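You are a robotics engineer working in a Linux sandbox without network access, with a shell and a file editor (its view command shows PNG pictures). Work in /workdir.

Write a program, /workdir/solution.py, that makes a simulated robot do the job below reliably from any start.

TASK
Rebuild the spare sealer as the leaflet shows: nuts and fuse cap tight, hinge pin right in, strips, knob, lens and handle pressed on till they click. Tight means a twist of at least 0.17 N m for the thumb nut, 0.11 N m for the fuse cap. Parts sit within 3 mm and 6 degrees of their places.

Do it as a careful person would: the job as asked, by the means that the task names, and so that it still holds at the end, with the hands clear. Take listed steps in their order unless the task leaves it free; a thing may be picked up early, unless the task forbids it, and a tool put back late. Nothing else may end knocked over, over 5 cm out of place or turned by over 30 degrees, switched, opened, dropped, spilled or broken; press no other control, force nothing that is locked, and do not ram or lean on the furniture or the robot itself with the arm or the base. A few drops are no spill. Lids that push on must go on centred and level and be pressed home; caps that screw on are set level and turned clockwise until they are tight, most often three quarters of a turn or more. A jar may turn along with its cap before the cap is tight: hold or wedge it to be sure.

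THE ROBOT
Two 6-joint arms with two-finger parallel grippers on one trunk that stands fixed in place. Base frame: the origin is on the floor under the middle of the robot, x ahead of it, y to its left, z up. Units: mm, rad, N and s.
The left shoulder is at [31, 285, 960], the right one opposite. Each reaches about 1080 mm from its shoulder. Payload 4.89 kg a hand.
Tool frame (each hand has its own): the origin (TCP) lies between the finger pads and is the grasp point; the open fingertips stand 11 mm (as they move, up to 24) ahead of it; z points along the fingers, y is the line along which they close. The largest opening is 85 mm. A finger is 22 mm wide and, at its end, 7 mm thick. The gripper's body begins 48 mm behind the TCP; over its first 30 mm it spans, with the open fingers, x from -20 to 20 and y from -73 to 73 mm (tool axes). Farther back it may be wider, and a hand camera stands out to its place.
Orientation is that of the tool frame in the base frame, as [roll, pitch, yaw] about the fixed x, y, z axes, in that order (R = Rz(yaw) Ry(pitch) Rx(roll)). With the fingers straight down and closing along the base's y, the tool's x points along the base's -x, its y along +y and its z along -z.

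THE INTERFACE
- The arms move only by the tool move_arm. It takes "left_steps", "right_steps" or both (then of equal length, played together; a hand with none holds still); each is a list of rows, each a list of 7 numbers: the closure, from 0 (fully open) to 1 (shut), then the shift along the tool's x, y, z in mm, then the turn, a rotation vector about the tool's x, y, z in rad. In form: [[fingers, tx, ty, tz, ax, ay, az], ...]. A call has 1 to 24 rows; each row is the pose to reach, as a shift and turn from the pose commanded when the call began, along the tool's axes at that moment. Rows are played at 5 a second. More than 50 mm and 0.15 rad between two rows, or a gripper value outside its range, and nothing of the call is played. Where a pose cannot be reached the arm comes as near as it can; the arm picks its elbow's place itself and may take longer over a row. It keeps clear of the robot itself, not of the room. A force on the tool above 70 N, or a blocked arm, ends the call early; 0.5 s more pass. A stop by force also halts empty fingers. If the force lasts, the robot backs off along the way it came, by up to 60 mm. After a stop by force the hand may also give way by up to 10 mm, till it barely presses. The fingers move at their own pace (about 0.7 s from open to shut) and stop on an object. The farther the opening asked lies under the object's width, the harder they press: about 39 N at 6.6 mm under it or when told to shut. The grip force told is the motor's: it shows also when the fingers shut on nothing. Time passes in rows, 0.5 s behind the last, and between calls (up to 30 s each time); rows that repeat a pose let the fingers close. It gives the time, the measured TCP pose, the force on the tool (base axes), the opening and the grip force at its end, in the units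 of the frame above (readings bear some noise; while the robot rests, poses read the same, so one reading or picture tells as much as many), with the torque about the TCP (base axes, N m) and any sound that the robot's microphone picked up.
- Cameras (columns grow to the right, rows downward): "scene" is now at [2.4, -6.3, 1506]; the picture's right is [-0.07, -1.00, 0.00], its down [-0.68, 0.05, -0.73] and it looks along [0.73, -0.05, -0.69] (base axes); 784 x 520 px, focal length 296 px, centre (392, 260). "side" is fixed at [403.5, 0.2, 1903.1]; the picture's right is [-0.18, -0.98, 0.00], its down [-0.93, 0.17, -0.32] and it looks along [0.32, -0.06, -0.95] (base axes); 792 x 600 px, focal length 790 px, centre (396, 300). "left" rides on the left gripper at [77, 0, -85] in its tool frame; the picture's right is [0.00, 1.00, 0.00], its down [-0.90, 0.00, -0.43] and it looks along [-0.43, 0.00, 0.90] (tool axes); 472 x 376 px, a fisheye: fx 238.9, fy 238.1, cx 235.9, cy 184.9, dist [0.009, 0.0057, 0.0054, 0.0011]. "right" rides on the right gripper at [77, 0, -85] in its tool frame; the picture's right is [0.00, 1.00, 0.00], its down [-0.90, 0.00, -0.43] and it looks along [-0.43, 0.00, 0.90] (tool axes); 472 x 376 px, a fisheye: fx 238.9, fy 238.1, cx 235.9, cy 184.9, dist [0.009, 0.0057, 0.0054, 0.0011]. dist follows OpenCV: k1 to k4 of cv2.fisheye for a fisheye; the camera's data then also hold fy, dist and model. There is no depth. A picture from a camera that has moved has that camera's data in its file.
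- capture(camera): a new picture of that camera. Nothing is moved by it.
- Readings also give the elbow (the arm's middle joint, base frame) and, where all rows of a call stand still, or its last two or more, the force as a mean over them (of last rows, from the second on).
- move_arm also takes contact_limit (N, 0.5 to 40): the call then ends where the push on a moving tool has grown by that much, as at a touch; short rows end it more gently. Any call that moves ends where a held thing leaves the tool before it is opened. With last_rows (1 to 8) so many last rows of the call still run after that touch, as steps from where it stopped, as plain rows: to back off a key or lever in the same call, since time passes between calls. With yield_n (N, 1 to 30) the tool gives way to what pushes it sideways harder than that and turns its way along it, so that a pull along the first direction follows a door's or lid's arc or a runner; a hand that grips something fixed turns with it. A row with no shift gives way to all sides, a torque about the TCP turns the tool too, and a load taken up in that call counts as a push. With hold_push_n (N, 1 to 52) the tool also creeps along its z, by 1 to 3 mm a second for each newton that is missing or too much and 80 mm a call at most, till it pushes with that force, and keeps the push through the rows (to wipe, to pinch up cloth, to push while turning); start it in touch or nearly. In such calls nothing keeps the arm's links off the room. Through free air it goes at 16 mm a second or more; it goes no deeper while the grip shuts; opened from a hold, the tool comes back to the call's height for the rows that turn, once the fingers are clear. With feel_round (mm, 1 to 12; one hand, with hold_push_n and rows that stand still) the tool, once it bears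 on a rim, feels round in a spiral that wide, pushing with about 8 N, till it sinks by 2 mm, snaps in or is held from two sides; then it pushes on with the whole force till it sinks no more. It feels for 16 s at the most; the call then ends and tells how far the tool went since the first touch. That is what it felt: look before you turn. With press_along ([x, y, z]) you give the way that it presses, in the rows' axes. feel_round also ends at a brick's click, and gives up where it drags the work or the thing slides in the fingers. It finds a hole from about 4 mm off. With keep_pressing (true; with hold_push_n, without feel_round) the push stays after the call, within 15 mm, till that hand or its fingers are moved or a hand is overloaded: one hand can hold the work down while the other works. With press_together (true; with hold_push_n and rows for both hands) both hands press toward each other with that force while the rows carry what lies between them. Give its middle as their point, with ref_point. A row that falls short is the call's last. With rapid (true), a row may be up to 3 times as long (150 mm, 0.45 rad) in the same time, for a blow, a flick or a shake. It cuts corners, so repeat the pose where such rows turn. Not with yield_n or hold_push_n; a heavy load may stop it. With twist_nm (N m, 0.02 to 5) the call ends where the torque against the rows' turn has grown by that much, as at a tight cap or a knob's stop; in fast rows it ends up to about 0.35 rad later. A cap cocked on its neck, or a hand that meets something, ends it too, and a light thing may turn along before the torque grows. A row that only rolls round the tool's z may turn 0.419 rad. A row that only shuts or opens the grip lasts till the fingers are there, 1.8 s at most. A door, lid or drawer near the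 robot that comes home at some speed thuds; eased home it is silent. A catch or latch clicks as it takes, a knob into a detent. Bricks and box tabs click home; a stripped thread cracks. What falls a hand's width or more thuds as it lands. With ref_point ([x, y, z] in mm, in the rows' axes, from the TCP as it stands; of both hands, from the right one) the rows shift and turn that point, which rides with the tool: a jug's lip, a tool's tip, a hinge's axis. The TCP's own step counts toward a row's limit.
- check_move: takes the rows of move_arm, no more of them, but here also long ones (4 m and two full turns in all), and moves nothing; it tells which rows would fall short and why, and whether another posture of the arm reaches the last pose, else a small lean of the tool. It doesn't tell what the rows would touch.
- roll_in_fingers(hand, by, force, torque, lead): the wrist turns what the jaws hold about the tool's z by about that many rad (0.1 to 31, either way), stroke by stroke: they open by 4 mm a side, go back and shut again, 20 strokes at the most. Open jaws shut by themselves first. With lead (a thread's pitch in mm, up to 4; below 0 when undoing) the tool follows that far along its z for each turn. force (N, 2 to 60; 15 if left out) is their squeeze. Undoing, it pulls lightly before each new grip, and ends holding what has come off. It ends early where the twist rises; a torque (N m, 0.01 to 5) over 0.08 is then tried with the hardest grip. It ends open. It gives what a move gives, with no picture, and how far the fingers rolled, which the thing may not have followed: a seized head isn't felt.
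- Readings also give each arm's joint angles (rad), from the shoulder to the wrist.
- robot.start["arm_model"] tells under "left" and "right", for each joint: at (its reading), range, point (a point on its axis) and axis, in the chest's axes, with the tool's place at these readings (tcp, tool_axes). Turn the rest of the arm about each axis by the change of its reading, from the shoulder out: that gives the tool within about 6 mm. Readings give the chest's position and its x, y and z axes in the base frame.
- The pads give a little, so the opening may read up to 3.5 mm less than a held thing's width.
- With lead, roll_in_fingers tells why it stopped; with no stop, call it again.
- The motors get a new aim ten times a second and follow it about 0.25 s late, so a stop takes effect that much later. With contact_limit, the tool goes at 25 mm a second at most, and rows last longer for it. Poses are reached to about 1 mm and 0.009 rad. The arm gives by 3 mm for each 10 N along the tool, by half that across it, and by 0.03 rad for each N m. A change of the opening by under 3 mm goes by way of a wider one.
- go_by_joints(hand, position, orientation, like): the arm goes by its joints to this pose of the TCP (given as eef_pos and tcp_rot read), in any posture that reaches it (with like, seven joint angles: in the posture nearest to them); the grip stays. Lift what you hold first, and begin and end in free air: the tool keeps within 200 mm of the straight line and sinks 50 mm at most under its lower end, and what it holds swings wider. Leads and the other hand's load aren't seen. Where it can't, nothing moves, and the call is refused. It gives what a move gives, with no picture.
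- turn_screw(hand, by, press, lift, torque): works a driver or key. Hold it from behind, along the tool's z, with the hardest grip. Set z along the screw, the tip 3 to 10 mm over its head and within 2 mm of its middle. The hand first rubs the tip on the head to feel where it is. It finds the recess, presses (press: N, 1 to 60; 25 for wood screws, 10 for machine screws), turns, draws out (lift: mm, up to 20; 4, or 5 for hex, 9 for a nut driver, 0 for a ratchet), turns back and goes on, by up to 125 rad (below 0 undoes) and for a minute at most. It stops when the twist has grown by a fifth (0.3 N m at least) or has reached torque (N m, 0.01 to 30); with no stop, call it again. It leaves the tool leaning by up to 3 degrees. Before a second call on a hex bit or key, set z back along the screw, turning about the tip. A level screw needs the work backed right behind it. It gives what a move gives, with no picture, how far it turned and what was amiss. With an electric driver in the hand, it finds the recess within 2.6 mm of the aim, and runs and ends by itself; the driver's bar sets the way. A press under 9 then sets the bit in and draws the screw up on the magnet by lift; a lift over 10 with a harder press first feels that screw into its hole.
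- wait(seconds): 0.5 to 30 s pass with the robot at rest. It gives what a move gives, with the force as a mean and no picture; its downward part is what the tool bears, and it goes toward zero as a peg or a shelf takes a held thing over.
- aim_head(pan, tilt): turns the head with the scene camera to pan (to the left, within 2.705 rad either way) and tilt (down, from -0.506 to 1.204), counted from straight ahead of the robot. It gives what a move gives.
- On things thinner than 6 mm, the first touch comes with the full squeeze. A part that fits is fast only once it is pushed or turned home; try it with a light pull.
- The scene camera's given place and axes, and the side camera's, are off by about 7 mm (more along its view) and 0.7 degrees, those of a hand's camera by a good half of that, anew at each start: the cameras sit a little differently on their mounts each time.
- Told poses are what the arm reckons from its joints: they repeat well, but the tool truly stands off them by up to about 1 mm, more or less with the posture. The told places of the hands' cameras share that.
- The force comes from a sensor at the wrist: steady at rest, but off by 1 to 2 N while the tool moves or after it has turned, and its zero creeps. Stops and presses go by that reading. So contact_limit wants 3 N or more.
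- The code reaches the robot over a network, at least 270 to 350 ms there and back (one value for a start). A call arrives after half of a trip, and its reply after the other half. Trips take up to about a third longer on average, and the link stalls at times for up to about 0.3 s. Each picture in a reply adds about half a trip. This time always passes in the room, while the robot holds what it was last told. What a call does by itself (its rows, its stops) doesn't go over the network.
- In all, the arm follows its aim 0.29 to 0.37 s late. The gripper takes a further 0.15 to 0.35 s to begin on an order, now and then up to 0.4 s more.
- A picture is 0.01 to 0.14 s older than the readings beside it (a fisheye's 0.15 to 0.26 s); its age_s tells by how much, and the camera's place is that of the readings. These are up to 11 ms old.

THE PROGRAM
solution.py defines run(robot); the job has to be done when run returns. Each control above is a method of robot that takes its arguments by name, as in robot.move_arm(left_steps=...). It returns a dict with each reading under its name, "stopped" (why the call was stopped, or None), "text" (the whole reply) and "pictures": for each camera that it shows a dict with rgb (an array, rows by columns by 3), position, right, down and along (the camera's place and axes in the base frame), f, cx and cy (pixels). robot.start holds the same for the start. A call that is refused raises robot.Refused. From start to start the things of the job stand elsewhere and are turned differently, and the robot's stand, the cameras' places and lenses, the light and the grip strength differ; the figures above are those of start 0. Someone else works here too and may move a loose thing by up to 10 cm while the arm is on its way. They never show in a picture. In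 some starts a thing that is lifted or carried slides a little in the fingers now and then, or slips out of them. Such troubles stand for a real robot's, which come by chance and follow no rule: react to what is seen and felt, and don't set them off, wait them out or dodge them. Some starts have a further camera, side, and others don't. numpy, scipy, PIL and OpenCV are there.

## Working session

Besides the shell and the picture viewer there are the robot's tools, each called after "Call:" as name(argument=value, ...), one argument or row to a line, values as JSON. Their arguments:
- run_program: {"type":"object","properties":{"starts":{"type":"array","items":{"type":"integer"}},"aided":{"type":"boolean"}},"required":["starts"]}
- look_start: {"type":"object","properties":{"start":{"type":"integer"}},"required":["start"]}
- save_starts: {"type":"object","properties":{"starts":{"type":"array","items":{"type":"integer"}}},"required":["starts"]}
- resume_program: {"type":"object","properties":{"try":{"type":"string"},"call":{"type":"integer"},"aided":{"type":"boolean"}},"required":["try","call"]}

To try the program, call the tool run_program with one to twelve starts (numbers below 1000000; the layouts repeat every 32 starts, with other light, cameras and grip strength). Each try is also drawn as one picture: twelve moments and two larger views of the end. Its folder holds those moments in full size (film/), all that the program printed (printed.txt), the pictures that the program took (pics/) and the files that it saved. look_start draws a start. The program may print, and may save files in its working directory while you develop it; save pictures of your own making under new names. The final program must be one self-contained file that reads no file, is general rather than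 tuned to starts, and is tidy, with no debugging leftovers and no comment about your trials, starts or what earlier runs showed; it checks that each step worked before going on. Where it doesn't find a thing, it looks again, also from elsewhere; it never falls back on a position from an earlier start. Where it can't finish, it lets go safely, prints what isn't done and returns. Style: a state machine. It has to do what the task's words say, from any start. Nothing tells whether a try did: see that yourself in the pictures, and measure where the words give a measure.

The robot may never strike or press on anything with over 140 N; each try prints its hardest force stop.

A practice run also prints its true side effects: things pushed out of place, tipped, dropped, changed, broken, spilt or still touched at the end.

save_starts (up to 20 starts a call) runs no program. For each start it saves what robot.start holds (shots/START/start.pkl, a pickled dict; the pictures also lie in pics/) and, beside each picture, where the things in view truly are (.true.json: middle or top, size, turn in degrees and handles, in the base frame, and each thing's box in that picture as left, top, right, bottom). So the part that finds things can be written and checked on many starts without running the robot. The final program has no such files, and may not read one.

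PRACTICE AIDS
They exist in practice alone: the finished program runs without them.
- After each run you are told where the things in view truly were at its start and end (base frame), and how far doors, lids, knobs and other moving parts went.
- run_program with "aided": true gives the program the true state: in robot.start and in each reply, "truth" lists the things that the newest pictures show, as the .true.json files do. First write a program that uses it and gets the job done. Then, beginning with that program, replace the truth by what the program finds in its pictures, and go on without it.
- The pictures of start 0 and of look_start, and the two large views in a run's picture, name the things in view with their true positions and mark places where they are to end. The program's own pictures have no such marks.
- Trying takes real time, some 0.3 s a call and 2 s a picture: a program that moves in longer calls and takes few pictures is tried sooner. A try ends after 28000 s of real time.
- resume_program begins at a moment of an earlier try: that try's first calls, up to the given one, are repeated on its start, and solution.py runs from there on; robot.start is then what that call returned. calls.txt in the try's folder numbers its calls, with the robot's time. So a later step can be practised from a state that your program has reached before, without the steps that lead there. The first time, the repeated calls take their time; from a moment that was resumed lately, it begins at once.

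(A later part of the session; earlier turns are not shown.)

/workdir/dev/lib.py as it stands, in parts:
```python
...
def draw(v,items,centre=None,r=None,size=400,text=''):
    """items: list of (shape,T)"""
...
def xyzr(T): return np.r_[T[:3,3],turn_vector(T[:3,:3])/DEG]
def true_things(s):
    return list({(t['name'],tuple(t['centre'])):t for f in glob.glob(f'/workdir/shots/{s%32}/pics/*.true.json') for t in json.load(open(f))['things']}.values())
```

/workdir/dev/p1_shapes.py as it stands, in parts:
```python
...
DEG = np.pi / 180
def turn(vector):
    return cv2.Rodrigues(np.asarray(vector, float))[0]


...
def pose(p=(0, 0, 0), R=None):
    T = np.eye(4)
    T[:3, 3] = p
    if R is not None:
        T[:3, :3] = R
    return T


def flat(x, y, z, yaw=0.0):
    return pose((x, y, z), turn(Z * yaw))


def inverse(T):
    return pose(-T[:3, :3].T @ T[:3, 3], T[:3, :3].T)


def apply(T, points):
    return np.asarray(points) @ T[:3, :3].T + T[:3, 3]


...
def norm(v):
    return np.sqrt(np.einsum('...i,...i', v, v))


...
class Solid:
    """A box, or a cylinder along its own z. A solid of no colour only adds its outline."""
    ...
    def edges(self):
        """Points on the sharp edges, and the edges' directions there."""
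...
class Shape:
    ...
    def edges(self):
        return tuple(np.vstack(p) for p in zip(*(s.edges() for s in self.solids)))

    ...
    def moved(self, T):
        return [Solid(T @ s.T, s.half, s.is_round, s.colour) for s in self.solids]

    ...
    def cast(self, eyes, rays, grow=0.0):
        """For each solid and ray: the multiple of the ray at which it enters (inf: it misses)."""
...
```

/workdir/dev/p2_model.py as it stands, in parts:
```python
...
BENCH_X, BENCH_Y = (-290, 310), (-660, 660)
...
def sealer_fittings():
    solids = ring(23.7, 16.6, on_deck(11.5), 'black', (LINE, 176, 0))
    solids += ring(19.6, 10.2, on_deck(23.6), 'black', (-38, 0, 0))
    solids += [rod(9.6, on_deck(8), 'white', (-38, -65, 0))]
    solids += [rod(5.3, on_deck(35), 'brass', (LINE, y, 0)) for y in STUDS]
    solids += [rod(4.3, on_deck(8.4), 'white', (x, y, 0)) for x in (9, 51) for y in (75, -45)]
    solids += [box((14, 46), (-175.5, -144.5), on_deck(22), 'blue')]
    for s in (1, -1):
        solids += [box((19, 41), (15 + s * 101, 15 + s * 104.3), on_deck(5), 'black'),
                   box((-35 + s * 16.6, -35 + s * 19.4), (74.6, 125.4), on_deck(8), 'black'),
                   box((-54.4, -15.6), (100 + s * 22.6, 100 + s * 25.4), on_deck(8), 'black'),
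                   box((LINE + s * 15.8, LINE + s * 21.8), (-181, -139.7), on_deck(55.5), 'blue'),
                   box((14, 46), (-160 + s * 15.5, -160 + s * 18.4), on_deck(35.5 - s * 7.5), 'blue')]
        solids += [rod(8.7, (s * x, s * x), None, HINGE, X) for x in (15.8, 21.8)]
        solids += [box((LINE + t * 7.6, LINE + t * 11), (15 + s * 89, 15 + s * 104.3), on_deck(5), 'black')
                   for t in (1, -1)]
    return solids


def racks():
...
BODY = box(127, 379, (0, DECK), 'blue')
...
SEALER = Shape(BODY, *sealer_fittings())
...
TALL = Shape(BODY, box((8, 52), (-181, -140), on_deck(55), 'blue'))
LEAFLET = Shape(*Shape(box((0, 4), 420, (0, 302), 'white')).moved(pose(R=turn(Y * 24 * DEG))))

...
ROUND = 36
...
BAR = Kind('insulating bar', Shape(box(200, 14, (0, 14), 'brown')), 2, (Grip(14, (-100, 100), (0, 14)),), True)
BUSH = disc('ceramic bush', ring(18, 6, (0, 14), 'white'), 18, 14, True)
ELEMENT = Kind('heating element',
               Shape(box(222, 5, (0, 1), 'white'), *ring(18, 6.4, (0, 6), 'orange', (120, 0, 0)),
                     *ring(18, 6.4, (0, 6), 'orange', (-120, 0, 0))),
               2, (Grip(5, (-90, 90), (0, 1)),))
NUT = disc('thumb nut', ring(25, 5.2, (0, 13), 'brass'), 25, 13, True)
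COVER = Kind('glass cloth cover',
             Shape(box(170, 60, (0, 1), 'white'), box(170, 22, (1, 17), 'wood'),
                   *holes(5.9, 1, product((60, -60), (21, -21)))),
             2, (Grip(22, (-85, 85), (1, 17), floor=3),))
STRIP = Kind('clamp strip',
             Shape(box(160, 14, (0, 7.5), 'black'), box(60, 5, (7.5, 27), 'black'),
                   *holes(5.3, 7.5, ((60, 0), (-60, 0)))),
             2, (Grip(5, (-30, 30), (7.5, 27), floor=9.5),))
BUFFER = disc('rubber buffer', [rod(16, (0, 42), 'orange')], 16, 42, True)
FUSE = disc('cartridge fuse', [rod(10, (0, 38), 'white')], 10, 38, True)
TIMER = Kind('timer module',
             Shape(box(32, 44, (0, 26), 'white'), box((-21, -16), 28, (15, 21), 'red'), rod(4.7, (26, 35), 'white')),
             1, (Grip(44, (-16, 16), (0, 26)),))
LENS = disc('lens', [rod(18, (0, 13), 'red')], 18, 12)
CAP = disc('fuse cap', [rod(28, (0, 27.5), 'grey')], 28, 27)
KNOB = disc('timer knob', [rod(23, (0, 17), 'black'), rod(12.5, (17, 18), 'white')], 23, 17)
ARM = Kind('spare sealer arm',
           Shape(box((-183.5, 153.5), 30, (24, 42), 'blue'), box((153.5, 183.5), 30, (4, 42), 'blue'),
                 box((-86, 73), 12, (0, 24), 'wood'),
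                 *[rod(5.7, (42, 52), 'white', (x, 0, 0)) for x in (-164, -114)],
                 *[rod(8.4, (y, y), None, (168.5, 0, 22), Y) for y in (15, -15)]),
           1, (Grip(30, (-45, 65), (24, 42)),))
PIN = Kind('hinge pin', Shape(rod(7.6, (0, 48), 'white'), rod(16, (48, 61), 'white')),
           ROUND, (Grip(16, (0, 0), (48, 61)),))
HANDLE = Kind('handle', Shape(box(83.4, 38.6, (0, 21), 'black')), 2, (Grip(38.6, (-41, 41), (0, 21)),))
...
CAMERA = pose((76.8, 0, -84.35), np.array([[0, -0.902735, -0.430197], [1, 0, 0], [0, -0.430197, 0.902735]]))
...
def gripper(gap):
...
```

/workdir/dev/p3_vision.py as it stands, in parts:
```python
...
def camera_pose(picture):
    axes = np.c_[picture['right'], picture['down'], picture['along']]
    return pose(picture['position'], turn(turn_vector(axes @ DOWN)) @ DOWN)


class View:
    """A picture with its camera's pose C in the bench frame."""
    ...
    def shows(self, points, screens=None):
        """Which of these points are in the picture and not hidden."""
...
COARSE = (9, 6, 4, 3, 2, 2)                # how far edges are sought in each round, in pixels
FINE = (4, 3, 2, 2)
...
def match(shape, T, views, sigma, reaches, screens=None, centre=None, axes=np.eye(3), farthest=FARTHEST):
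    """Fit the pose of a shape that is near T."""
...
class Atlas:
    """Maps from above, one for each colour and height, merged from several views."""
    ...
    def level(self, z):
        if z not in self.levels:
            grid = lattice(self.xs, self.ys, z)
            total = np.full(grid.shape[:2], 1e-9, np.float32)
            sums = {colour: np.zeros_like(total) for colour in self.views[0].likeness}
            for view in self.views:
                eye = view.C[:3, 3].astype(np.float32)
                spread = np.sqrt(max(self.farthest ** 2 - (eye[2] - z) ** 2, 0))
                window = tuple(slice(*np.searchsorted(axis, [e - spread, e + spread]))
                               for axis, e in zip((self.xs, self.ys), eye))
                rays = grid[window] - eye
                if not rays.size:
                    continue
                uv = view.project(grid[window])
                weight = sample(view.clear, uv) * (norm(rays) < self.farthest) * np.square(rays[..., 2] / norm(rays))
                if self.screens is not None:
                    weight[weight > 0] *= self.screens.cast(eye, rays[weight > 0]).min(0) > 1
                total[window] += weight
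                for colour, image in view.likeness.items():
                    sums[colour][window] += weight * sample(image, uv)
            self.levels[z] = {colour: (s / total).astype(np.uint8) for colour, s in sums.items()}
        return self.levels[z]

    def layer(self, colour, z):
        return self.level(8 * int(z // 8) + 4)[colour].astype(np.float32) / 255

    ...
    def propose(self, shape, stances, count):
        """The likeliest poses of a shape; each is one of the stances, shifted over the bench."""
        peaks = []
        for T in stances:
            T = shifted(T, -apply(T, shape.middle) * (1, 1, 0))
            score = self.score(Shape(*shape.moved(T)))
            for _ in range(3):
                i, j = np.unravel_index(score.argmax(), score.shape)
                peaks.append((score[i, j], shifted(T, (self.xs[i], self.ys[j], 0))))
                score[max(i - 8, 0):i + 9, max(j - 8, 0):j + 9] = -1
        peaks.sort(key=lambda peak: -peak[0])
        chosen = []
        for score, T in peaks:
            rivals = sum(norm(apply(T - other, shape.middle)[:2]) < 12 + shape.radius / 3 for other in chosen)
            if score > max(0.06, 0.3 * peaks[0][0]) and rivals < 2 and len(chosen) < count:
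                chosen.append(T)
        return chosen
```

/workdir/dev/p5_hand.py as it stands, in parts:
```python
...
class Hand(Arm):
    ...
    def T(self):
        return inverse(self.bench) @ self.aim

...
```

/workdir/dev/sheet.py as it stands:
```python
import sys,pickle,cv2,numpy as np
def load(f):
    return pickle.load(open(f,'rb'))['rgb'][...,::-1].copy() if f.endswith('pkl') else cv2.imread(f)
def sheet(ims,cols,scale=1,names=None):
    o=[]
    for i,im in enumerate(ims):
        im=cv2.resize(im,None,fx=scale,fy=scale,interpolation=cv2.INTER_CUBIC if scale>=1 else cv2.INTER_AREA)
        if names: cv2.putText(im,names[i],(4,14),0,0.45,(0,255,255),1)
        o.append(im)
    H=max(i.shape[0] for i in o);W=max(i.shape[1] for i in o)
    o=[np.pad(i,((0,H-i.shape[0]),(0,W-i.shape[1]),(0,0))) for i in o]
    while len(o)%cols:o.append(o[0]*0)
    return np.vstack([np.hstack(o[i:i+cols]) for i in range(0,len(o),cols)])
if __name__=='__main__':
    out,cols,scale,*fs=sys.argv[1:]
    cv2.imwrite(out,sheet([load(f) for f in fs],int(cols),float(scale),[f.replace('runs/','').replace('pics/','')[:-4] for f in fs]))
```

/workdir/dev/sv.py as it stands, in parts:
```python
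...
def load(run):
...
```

View /workdir/v/a.png

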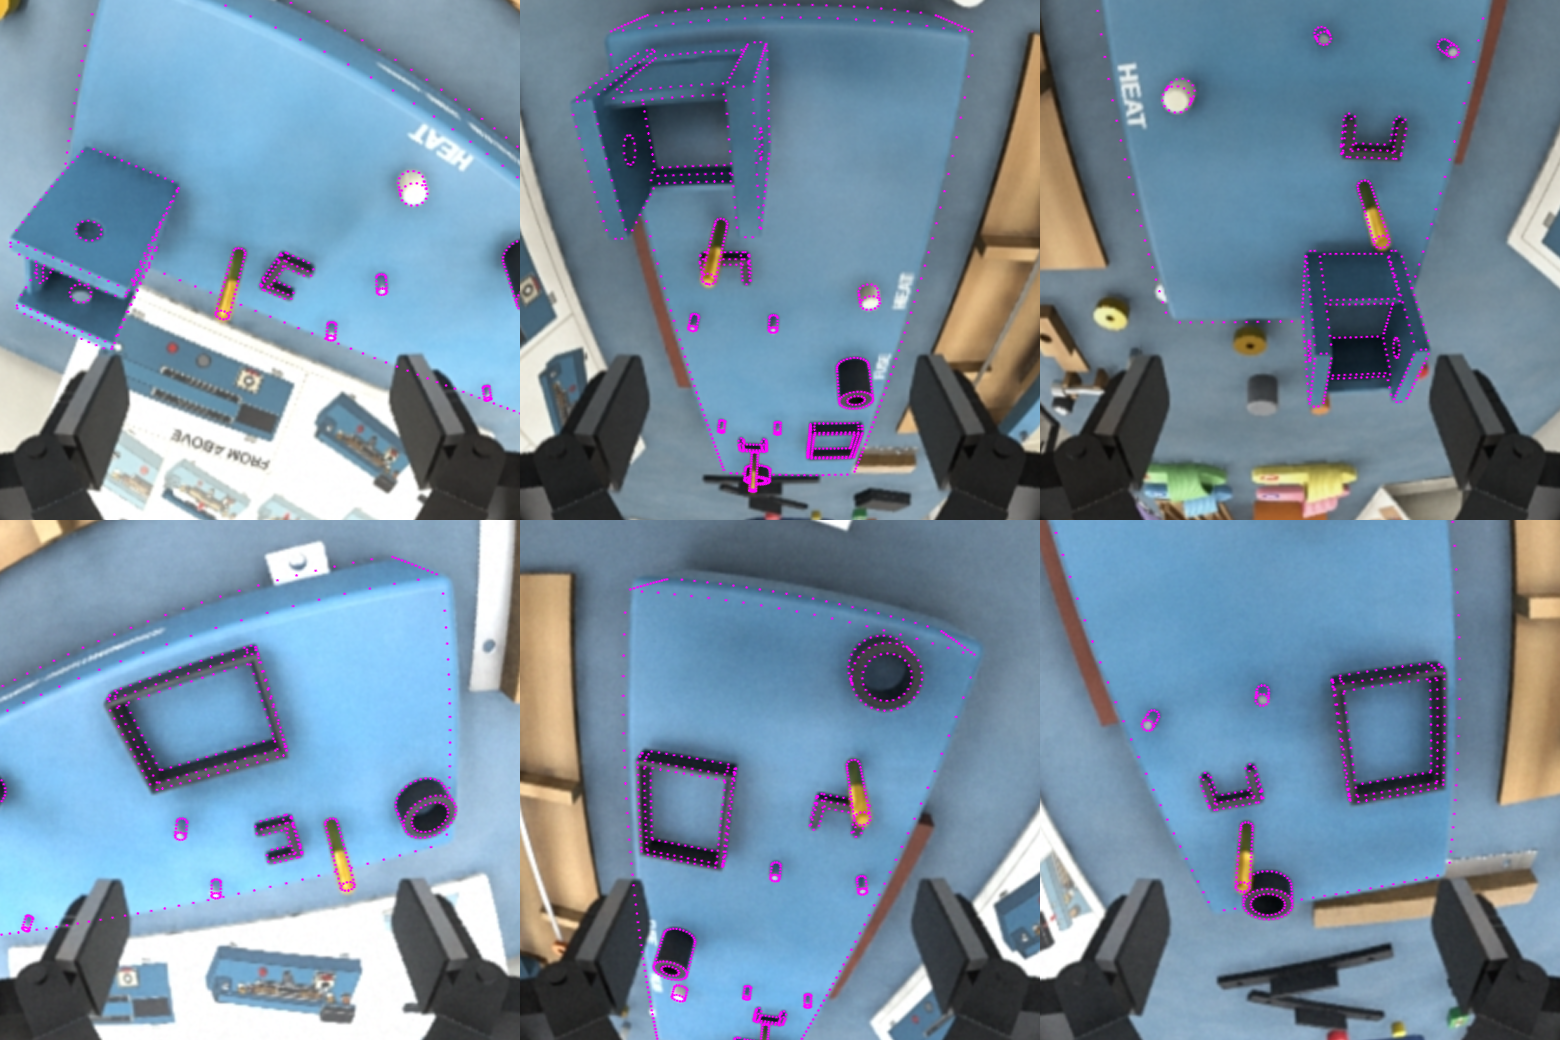

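```bash
cd /workdir && cat > /tmp/t5.py <<'E'
import sys; sys.path.insert(0,'/workdir/dev')
from sv import *
groups={'socket':(30,176,14),'holder':(-38,0,12),'post':(-38,-65,8),'studL':(30,135,3),'studR':(30,-105,3),'frame':(-35,100,30),'hinge':(30,-160,30),'seatL':(30,112,12),'seatR':(30,-82,12),
 'p1':(9,75,3),'p2':(51,75,3),'p3':(9,-45,3),'p4':(51,-45,3)}
G={k:Shape(*[s for s in sealer_fittings() if norm(s.T[:2,3]-(x,y))<r]) for k,(x,y,r) in groups.items()}
G['body']=Shape(BODY);G['board']=Shape(racks()[0])
res={}; store={}
for run in sorted(glob.glob('/workdir/runs/00[89]_*')):
    d,out=load(run)
    store[int(run.split('start')[1])]=(run,{n:(h.bench,h.mount) for n,(h,s,pv,t) in out.items()})
    for n,(h,s,pv,t) in out.items():
        for k,sh in G.items():
            m=match(sh,np.eye(4),[v for p,v in pv if p['rep']==0],(2,2,2,0,0,0),FINE,SEALER,farthest=330)
            if m.seen>2: res.setdefault((k,n),[]).append(np.r_[m.T[:3,3],m.support,m.seen])
pickle.dump(store,open('/workdir/dev/cal.pkl','wb'))
for k in sorted(res): print(k,len(res[k]),np.mean(res[k],0),np.std(res[k],0)[:3])
E
python3 /tmp/t5.py
```

```text
('board', 'left') 11 [ 0.14 -0.18 -0.01  0.57  3.57] [0.2  0.26 0.43]
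('board', 'right') 11 [ 0.14  0.02 -0.12  0.58  3.49] [0.24 0.19 0.27]
('body', 'left') 11 [ 1.58  3.91 -0.98  0.73  3.57] [0.09 0.3  0.36]
('body', 'right') 11 [ 1.61  0.97 -1.02  0.74  2.93] [0.13 0.24 0.57]
('frame', 'left') 11 [-0.01 -0.02 -0.05  0.73  7.39] [0.09 0.08 0.12]
('frame', 'right') 11 [-0.15 -0.2   0.1   0.77  2.83] [0.1  0.47 0.28]
('hinge', 'right') 11 [-0.08 -0.23 -0.12  0.61  6.47] [0.05 0.05 0.1 ]
('holder', 'left') 11 [-0.07  0.07 -0.07  0.81  4.53] [0.05 0.11 0.12]
('holder', 'right') 11 [-0.05  0.06 -0.09  0.88  4.43] [0.04 0.17 0.16]
('p1', 'left') 11 [-0.12 -0.09 -0.14  0.24  6.52] [0.1  0.09 0.11]
('p1', 'right') 11 [-0.05  0.2  -0.53  0.12  4.17] [0.12 0.24 0.28]
('p2', 'left') 11 [-0.04 -0.11 -0.27  0.25  5.75] [0.1  0.11 0.15]
('p2', 'right') 9 [-0.03 -0.06 -0.4   0.18  2.57] [0.14 0.24 0.21]
('p3', 'left') 11 [-0.06 -0.09 -0.4   0.08  4.23] [0.08 0.14 0.15]
('p3', 'right') 11 [-0.11  0.13 -0.07  0.25  5.88] [0.09 0.1  0.13]
('p4', 'left') 10 [-0.08 -0.04 -0.48  0.08  3.26] [0.15 0.24 0.19]
('p4', 'right') 11 [-0.01  0.14 -0.23  0.27  5.67] [0.1  0.09 0.16]
('post', 'left') 11 [-0.38 -0.02  0.1   0.88  4.1 ] [0.14 0.38 0.2 ]
('post', 'right') 11 [-0.1   0.06 -0.21  0.94  6.21] [0.1  0.1  0.12]
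('seatL', 'left') 11 [-0.1   0.19  0.09  0.68  6.26] [0.07 0.06 0.12]
('seatR', 'left') 10 [-0.05 -0.34 -0.44  0.54  2.69] [0.08 0.26 0.24]
('seatR', 'right') 11 [-0.06 -0.12  0.23  0.68  6.  ] [0.06 0.07 0.08]
('socket', 'left') 11 [-0.03 -0.09 -0.14  0.8   6.37] [0.08 0.03 0.15]
('studL', 'left') 11 [-0.09 -0.11  0.36  0.74  6.56] [0.1  0.05 0.18]
('studR', 'left') 3 [-0.3  -0.39  0.66  0.65  2.44] [0.1  0.22 0.16]
('studR', 'right') 11 [-0.08  0.19  0.53  0.77  6.08] [0.05 0.05 0.14]
```

```bash
cd /workdir && sed -i "s/^BODY = .*/BODY = box((-62, 65.3), (-188.5, 193.4), (0, DECK - 0.8), 'blue')/; s/rod(5.3, on_deck(35), 'brass'/rod(5.3, on_deck(35.7), 'brass'/" dev/p2_model.py && python3 /tmp/t5.py | grep -E "body|stud|hinge|socket" && cat >> dev/lib.py <<'E'
def survey(s):
    run,cal=pickle.load(open('/workdir/dev/cal.pkl','rb'))[s]
    d=pickle.load(open(run+'/survey.pkl','rb')); vs=[]
    for p in d['data']:
        if p['rep']==0:
            B,M=cal[p['hand']]
            v=View(p,inverse(B)@camera_pose(p)@M,Shape(*gripper(85).moved(inverse(CAMERA@M))[:14])); v.i=p['i']; v.hand=p['hand']; vs.append(v)
    B=cal['right'][0]
    return vs,B,inverse(B)@d['S']@d['L']
E
cat > /tmp/t6.py <<'E'
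import sys; sys.path.insert(0,'/workdir/dev')
from lib import *
KINDS=[BAR,BUSH,ELEMENT,NUT,COVER,STRIP,BUFFER,FUSE,TIMER,LENS,CAP,KNOB,ARM,PIN,HANDLE]
def stances(k):
    base=pose((0,0,6),turn(Y*(np.pi/2-0.085))) if k is PIN else np.eye(4)
    turns=1 if k is PIN else k.turns
    if turns==ROUND: return [base]
    n=int(2*np.pi/turns*k.shape.radius/9)+1
    hs={BAR:(0,12),ELEMENT:(8,18),ARM:(0,10),PIN:(0,10)}.get(k,(0,))
    return [flat(0,0,h,2*np.pi/turns*i/n)@base for i in range(n) for h in hs]
for s in map(int,sys.argv[1:]):
    vs,B,L=survey(s); t0=time.time()
    vs=[v for v in vs if v.i in(0,3) or v.i>4]
    scr=Shape(*TALL.solids,*LEAFLET.moved(L))
    A=Atlas(vs,BENCH_X,(-580,560),2,scr)
    tt=true_things(s)
    for k in KINDS:
        tr=[apply(inverse(B),np.array(t['centre'],float)) for t in tt if t['name']==k.name]
        r=[]
        for T in A.propose(k.shape,stances(k),6):
            c=apply(T,k.shape.middle)
            near=sorted(vs,key=lambda v:norm(v.C[:3,3]-c)+1000*(1-v.shows(apply(T,k.shape.edges[0][::7]),scr).mean()))[:5]
            loose=k in(BAR,ELEMENT,ARM,PIN)
            m=match(k.shape,T,near,(5,5,8*loose,.1*loose,.1*loose,.1),COARSE,scr)
            c=apply(m.T,k.shape.middle)
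            e=min([norm(c-t) for t in tr] or [-1])
            r.append((m.support,f"{m.support:.2f}"+(f"*{e:.0f}" if 0<=e<10 else f"({c[0]:.0f},{c[1]:.0f})")))
        print(s,k.name[-8:],' '.join(x[1] for x in sorted(r,reverse=True)[:5]))
    print(time.time()-t0)
E
python3 /tmp/t6.py 0 26
```

```text
('body', 'left') 11 [0.08 0.3  0.02 0.7  4.08] [0.11 0.31 0.19]
('body', 'right') 11 [ 0.15 -0.34  0.    0.72  3.76] [0.12 0.2  0.36]
('hinge', 'right') 11 [-0.03 -0.17 -0.14  0.61  6.56] [0.04 0.07 0.07]
('socket', 'left') 11 [ 0.   -0.08 -0.12  0.8   6.4 ] [0.08 0.04 0.17]
('studL', 'left') 11 [-0.06 -0.1  -0.01  0.73  6.56] [0.1  0.04 0.2 ]
('studR', 'left') 3 [-0.2  -0.36  0.41  0.63  2.43] [0.09 0.14 0.19]
('studR', 'right') 11 [-0.06  0.24  0.12  0.76  6.06] [0.07 0.05 0.15]
0 ting bar 0.76*1 0.76*1 0.54(-79,-148) 0.45(-75,-127) 0.44(-103,-268)
0 mic bush 0.87*0 0.84*1 0.32(-280,547)
0  element 0.81*1 0.81*1 0.45(119,106) 0.45(117,117) 0.17(-287,195)
0 humb nut 0.66*1 0.35(43,-572) 0.30(68,-570)
0 th cover 0.80*1 0.80*1 0.19(-76,322) 0.19(-76,322)
0 mp strip 0.79*2 0.77*1 0.74*2 0.59(131,423) 0.59(95,440)
0 r buffer 0.37(-173,119) 0.31(-165,-120) 0.08(-31,-247)
0 dge fuse 0.58*0 0.43(-276,-573) 0.28(-277,552)
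0 r module 0.81*1 0.81*1 0.24(-287,540) 0.20(-287,539) 0.18(251,227)
0 lens 0.87(145,-303) 0.50(26,525)
0 fuse cap 0.34(-123,-567) 0.31(-285,547) 0.31(-286,432)
0 mer knob 0.36(-167,328) 0.35(-171,398) 0.35(-186,333)
0 aler arm 0.53*1 0.43*1 0.20(18,33) 0.17(19,31) 0.14(21,-41)
0 inge pin 0.61(114,148) 0.59(117,135) 0.58(121,114) 0.56(171,-139) 0.54(128,78)
0 handle 0.83(-170,363) 0.83(-170,363) 0.34(-144,380) 0.34(-144,380) 0.32(-154,337)
14.427690267562866
26 ting bar 0.71*0 0.71*0 0.48(123,-120) 0.46(108,-5) 0.42(106,10)
26 mic bush 0.44(-278,-574) 0.34(212,182) 0.31(-280,550)
26  element 0.84*1 0.84*1 0.45(171,11) 0.45(171,29) 0.12(-282,-172)
26 humb nut 0.63*2 0.41(48,-571) 0.34(74,-570)
26 th cover 0.79*2 0.78*2 0.26(-207,-29) 0.23(-157,28) 0.21(-209,52)
26 mp strip 0.83*2 0.83*2 0.83*2 0.64*4 0.51(27,453)
26 r buffer 0.59*1 0.58*1 0.43(-185,122)
26 dge fuse 0.69(181,-106) 0.43(-275,-570) 0.27(-260,-565)
26 r module 0.72*2 0.72*2 0.26(297,-209) 0.22(-284,539) 0.22(-285,534)
26 lens 0.86(56,-271) 0.50(26,525)
26 fuse cap 0.64*1 0.39(-177,-579) 0.27(-286,545)
26 mer knob 0.37(-248,371) 0.36(-185,381) 0.34(-243,350)
26 aler arm 0.62*1 0.51(50,10) 0.48*1 0.39(-82,-129) 0.36(-82,-130)
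26 inge pin 0.59(232,192) 0.58(174,57) 0.57(172,-105) 0.54(235,187) 0.54(174,38)
26 handle 0.86(-214,365) 0.86(-214,365) 0.38(-231,339) 0.37(-232,339)
14.4524405002594
```

```bash
cd /workdir && cat > /tmp/t7.py <<'E'
import sys; sys.path.insert(0,'/workdir/dev')
from lib import *
ims=[]
for s in (0,26,21,9):
    vs,B,L=survey(s)
    m=match(LEAFLET,L,vs,(20,20,0,0,.05,.1),(14,)+COARSE,TALL,centre=L[:3,3],axes=L[:3,:3],farthest=700)
    print(xyzr(L),xyzr(m.T),m.support,m.seen)
    for v in vs:
        if v.i in(0,3) and s in(0,26): ims.append(draw(v,[(LEAFLET,m.T)],(236,188),236,380))
cv2.imwrite('/workdir/v/a.png',sheet(ims,4))
E
python3 /tmp/t7.py
```

```text
[133.06  33.68  -0.29   0.     0.    11.3 ] [131.89  37.26  -0.29  -0.1    0.97  11.25] 0.7280192197354205 3.2644106192493285
[168.92 -16.76  -0.53   0.     0.    -0.62] [168.96 -18.56  -0.53   0.     0.8   -0.83] 0.6872113603879264 3.2993642566010988
[163.13  39.09   0.3    0.     0.    -3.27] [158.41  38.93   0.3   -0.01  -0.33  -3.93] 0.7282027767710294 3.4284511784511777
[165.33  -6.71  -0.05   0.     0.     2.14] [168.74  -2.37  -0.05  -0.01   0.6    1.59] 0.6722024843120857 4.877073390120402
```

View /workdir/v/a.png

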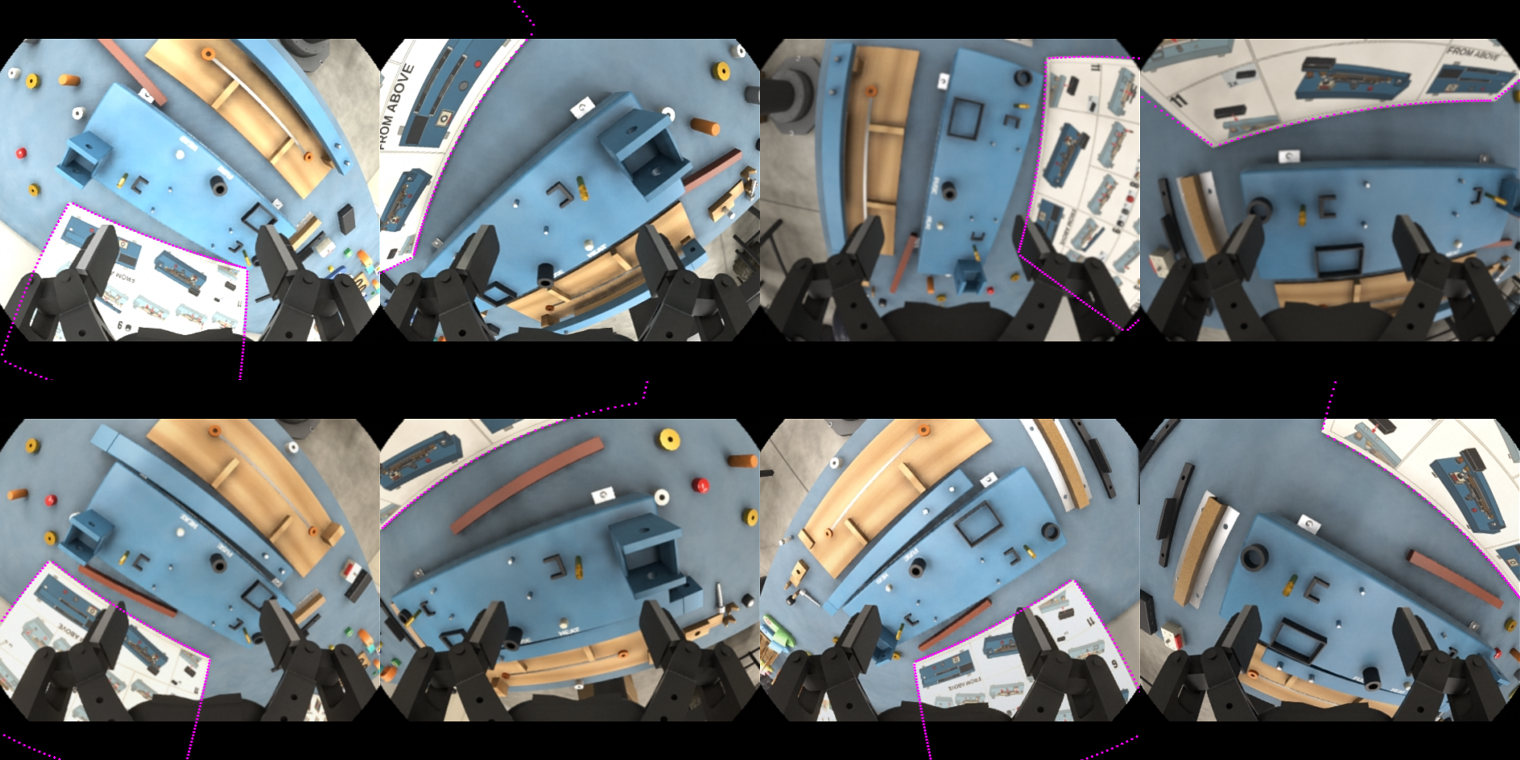

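```bash
cd /workdir && python3 - <<'E'
s=open('dev/p3_vision.py').read()
s=s.replace("for _ in range(3):\n                i, j = np.unravel","for _ in range(max(3, count // len(stances))):\n                i, j = np.unravel")
s=s.replace("self.screens.cast(eye, rays[weight > 0]).min(0) > 1","self.screens.cast(eye, rays[weight > 0], 1.0).min(0) > 1")
open('dev/p3_vision.py','w').write(s)
s=open('dev/p2_model.py').read()
s=s.replace("turn(Y * 24 * DEG)","turn(Y * 24.5 * DEG)")
open('dev/p2_model.py','w').write(s)
s=open('/tmp/t6.py').read()
s=s.replace("    vs=[v for v in vs if","    L=match(LEAFLET,L,vs,(20,20,0,0,.03,.1),(14,)+COARSE,TALL,centre=L[:3,3],axes=L[:3,:3],farthest=700).T\n    vs=[v for v in vs if")
s=s.replace("*LEAFLET.moved(L))","*[Solid(q.T,q.half+(2,6,6),False,'white') for q in LEAFLET.moved(L)])").replace("BENCH_X,(-580","(-276,310),(-580").replace("stances(k),6)","stances(k),8 if k.turns==ROUND else 5)").replace("[:5]))","[:4]))")
open('/tmp/t6.py','w').write(s)
E
python3 /tmp/t6.py 0 26
cat > /tmp/t8.py <<'E'
import sys; sys.path.insert(0,'/workdir/dev')
from lib import *
vs,B,L=survey(int(sys.argv[1])); vs=[v for v in vs if v.i in(0,3) or v.i>4]
A=Atlas(vs,BENCH_X,(-580,560),2,Shape(*TALL.solids,*LEAFLET.moved(L)))
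cv2.imwrite('/workdir/v/a.png',sheet([cv2.cvtColor((A.layer(c,z)[::-1,::-1]*255).astype(np.uint8),cv2.COLOR_GRAY2BGR) for c,z in(('white',13),('brass',12),('grey',26),('black',16),('orange',41),('table',1))],2,1.2,['white','brass','grey','black','orange','table']))
E
python3 /tmp/t8.py 0
```

```text
0 ting bar 0.76*1 0.76*1 0.54(-79,-148) 0.45(-75,-127)
0 mic bush 0.87*0 0.84*1 0.52(72,152) 0.44(-224,-330)
0  element 0.81*1 0.81*1 0.49(150,-47) 0.33(-274,-446)
0 humb nut 0.66*1 0.42*1 0.35(43,-572) 0.31(-101,-574)
0 th cover 0.80*1 0.80*1 0.19(-76,322) 0.19(-76,322)
0 mp strip 0.79*2 0.77*1 0.74*2 0.59(131,423)
0 r buffer 0.54*1 0.37(-173,119) 0.31(-165,-120) 0.08(-31,-247)
0 dge fuse 0.58*0 0.45(96,238) 0.37(135,249) 0.32(-276,424)
0 r module 0.81*1 0.81*1 0.34(250,253) 0.33(250,253)
0 lens 0.87(145,-303) 0.50(26,525)
0 fuse cap 0.62*1 0.45(-90,376) 0.37(-175,-578) 0.34(-123,-567)
0 mer knob 0.36(-167,328) 0.35(-171,398) 0.35(-186,333) 0.34(-153,394)
0 aler arm 0.53*1 0.43*1 0.20(18,33) 0.17(19,31)
0 inge pin 0.59(165,-107) 0.47(141,249) 0.46(164,-85) 0.46(149,250)
0 handle 0.83(-170,363) 0.83(-170,363) 0.34(-144,380) 0.34(-144,380)
15.104522228240967
26 ting bar 0.71*0 0.71*0 0.46(108,-5) 0.42(106,10)
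26 mic bush 0.85*1 0.45(-170,-379) 0.45(-277,-574) 0.40(-187,-575)
26  element 0.84*1 0.84*1 0.49(171,-4) 0.49(171,13)
26 humb nut 0.63*2 0.41(48,-571) 0.39*2 0.36(-107,-570)
26 th cover 0.79*2 0.78*2 0.26(-207,-29) 0.21(-209,52)
26 mp strip 0.83*2 0.83*2 0.83*2 0.64*4
26 r buffer 0.59*1 0.58*1 0.43(-185,122) 0.38(-180,-117)
26 dge fuse 0.35(223,-226) 0.31(-277,426) 0.29(212,188) 0.29(-147,-576)
26 r module 0.72*2 0.72*2 0.40(295,-212) 0.30(282,-222)
26 lens 0.86(56,-271) 0.50(26,525)
26 fuse cap 0.64*1 0.51(181,-53) 0.39(-177,-579) 0.38(-280,-580)
26 mer knob 0.40(-180,360) 0.37(-248,371) 0.36(-185,381) 0.34(-243,350)
26 aler arm 0.62*1 0.51(50,10) 0.48*1 0.39(-82,-129)
26 inge pin 0.63(244,188) 0.62(240,192) 0.42(-275,-525) 0.41(-278,539)
26 handle 0.86(-214,365) 0.86(-214,365) 0.38(-231,339) 0.37(-232,339)
15.267261981964111
```

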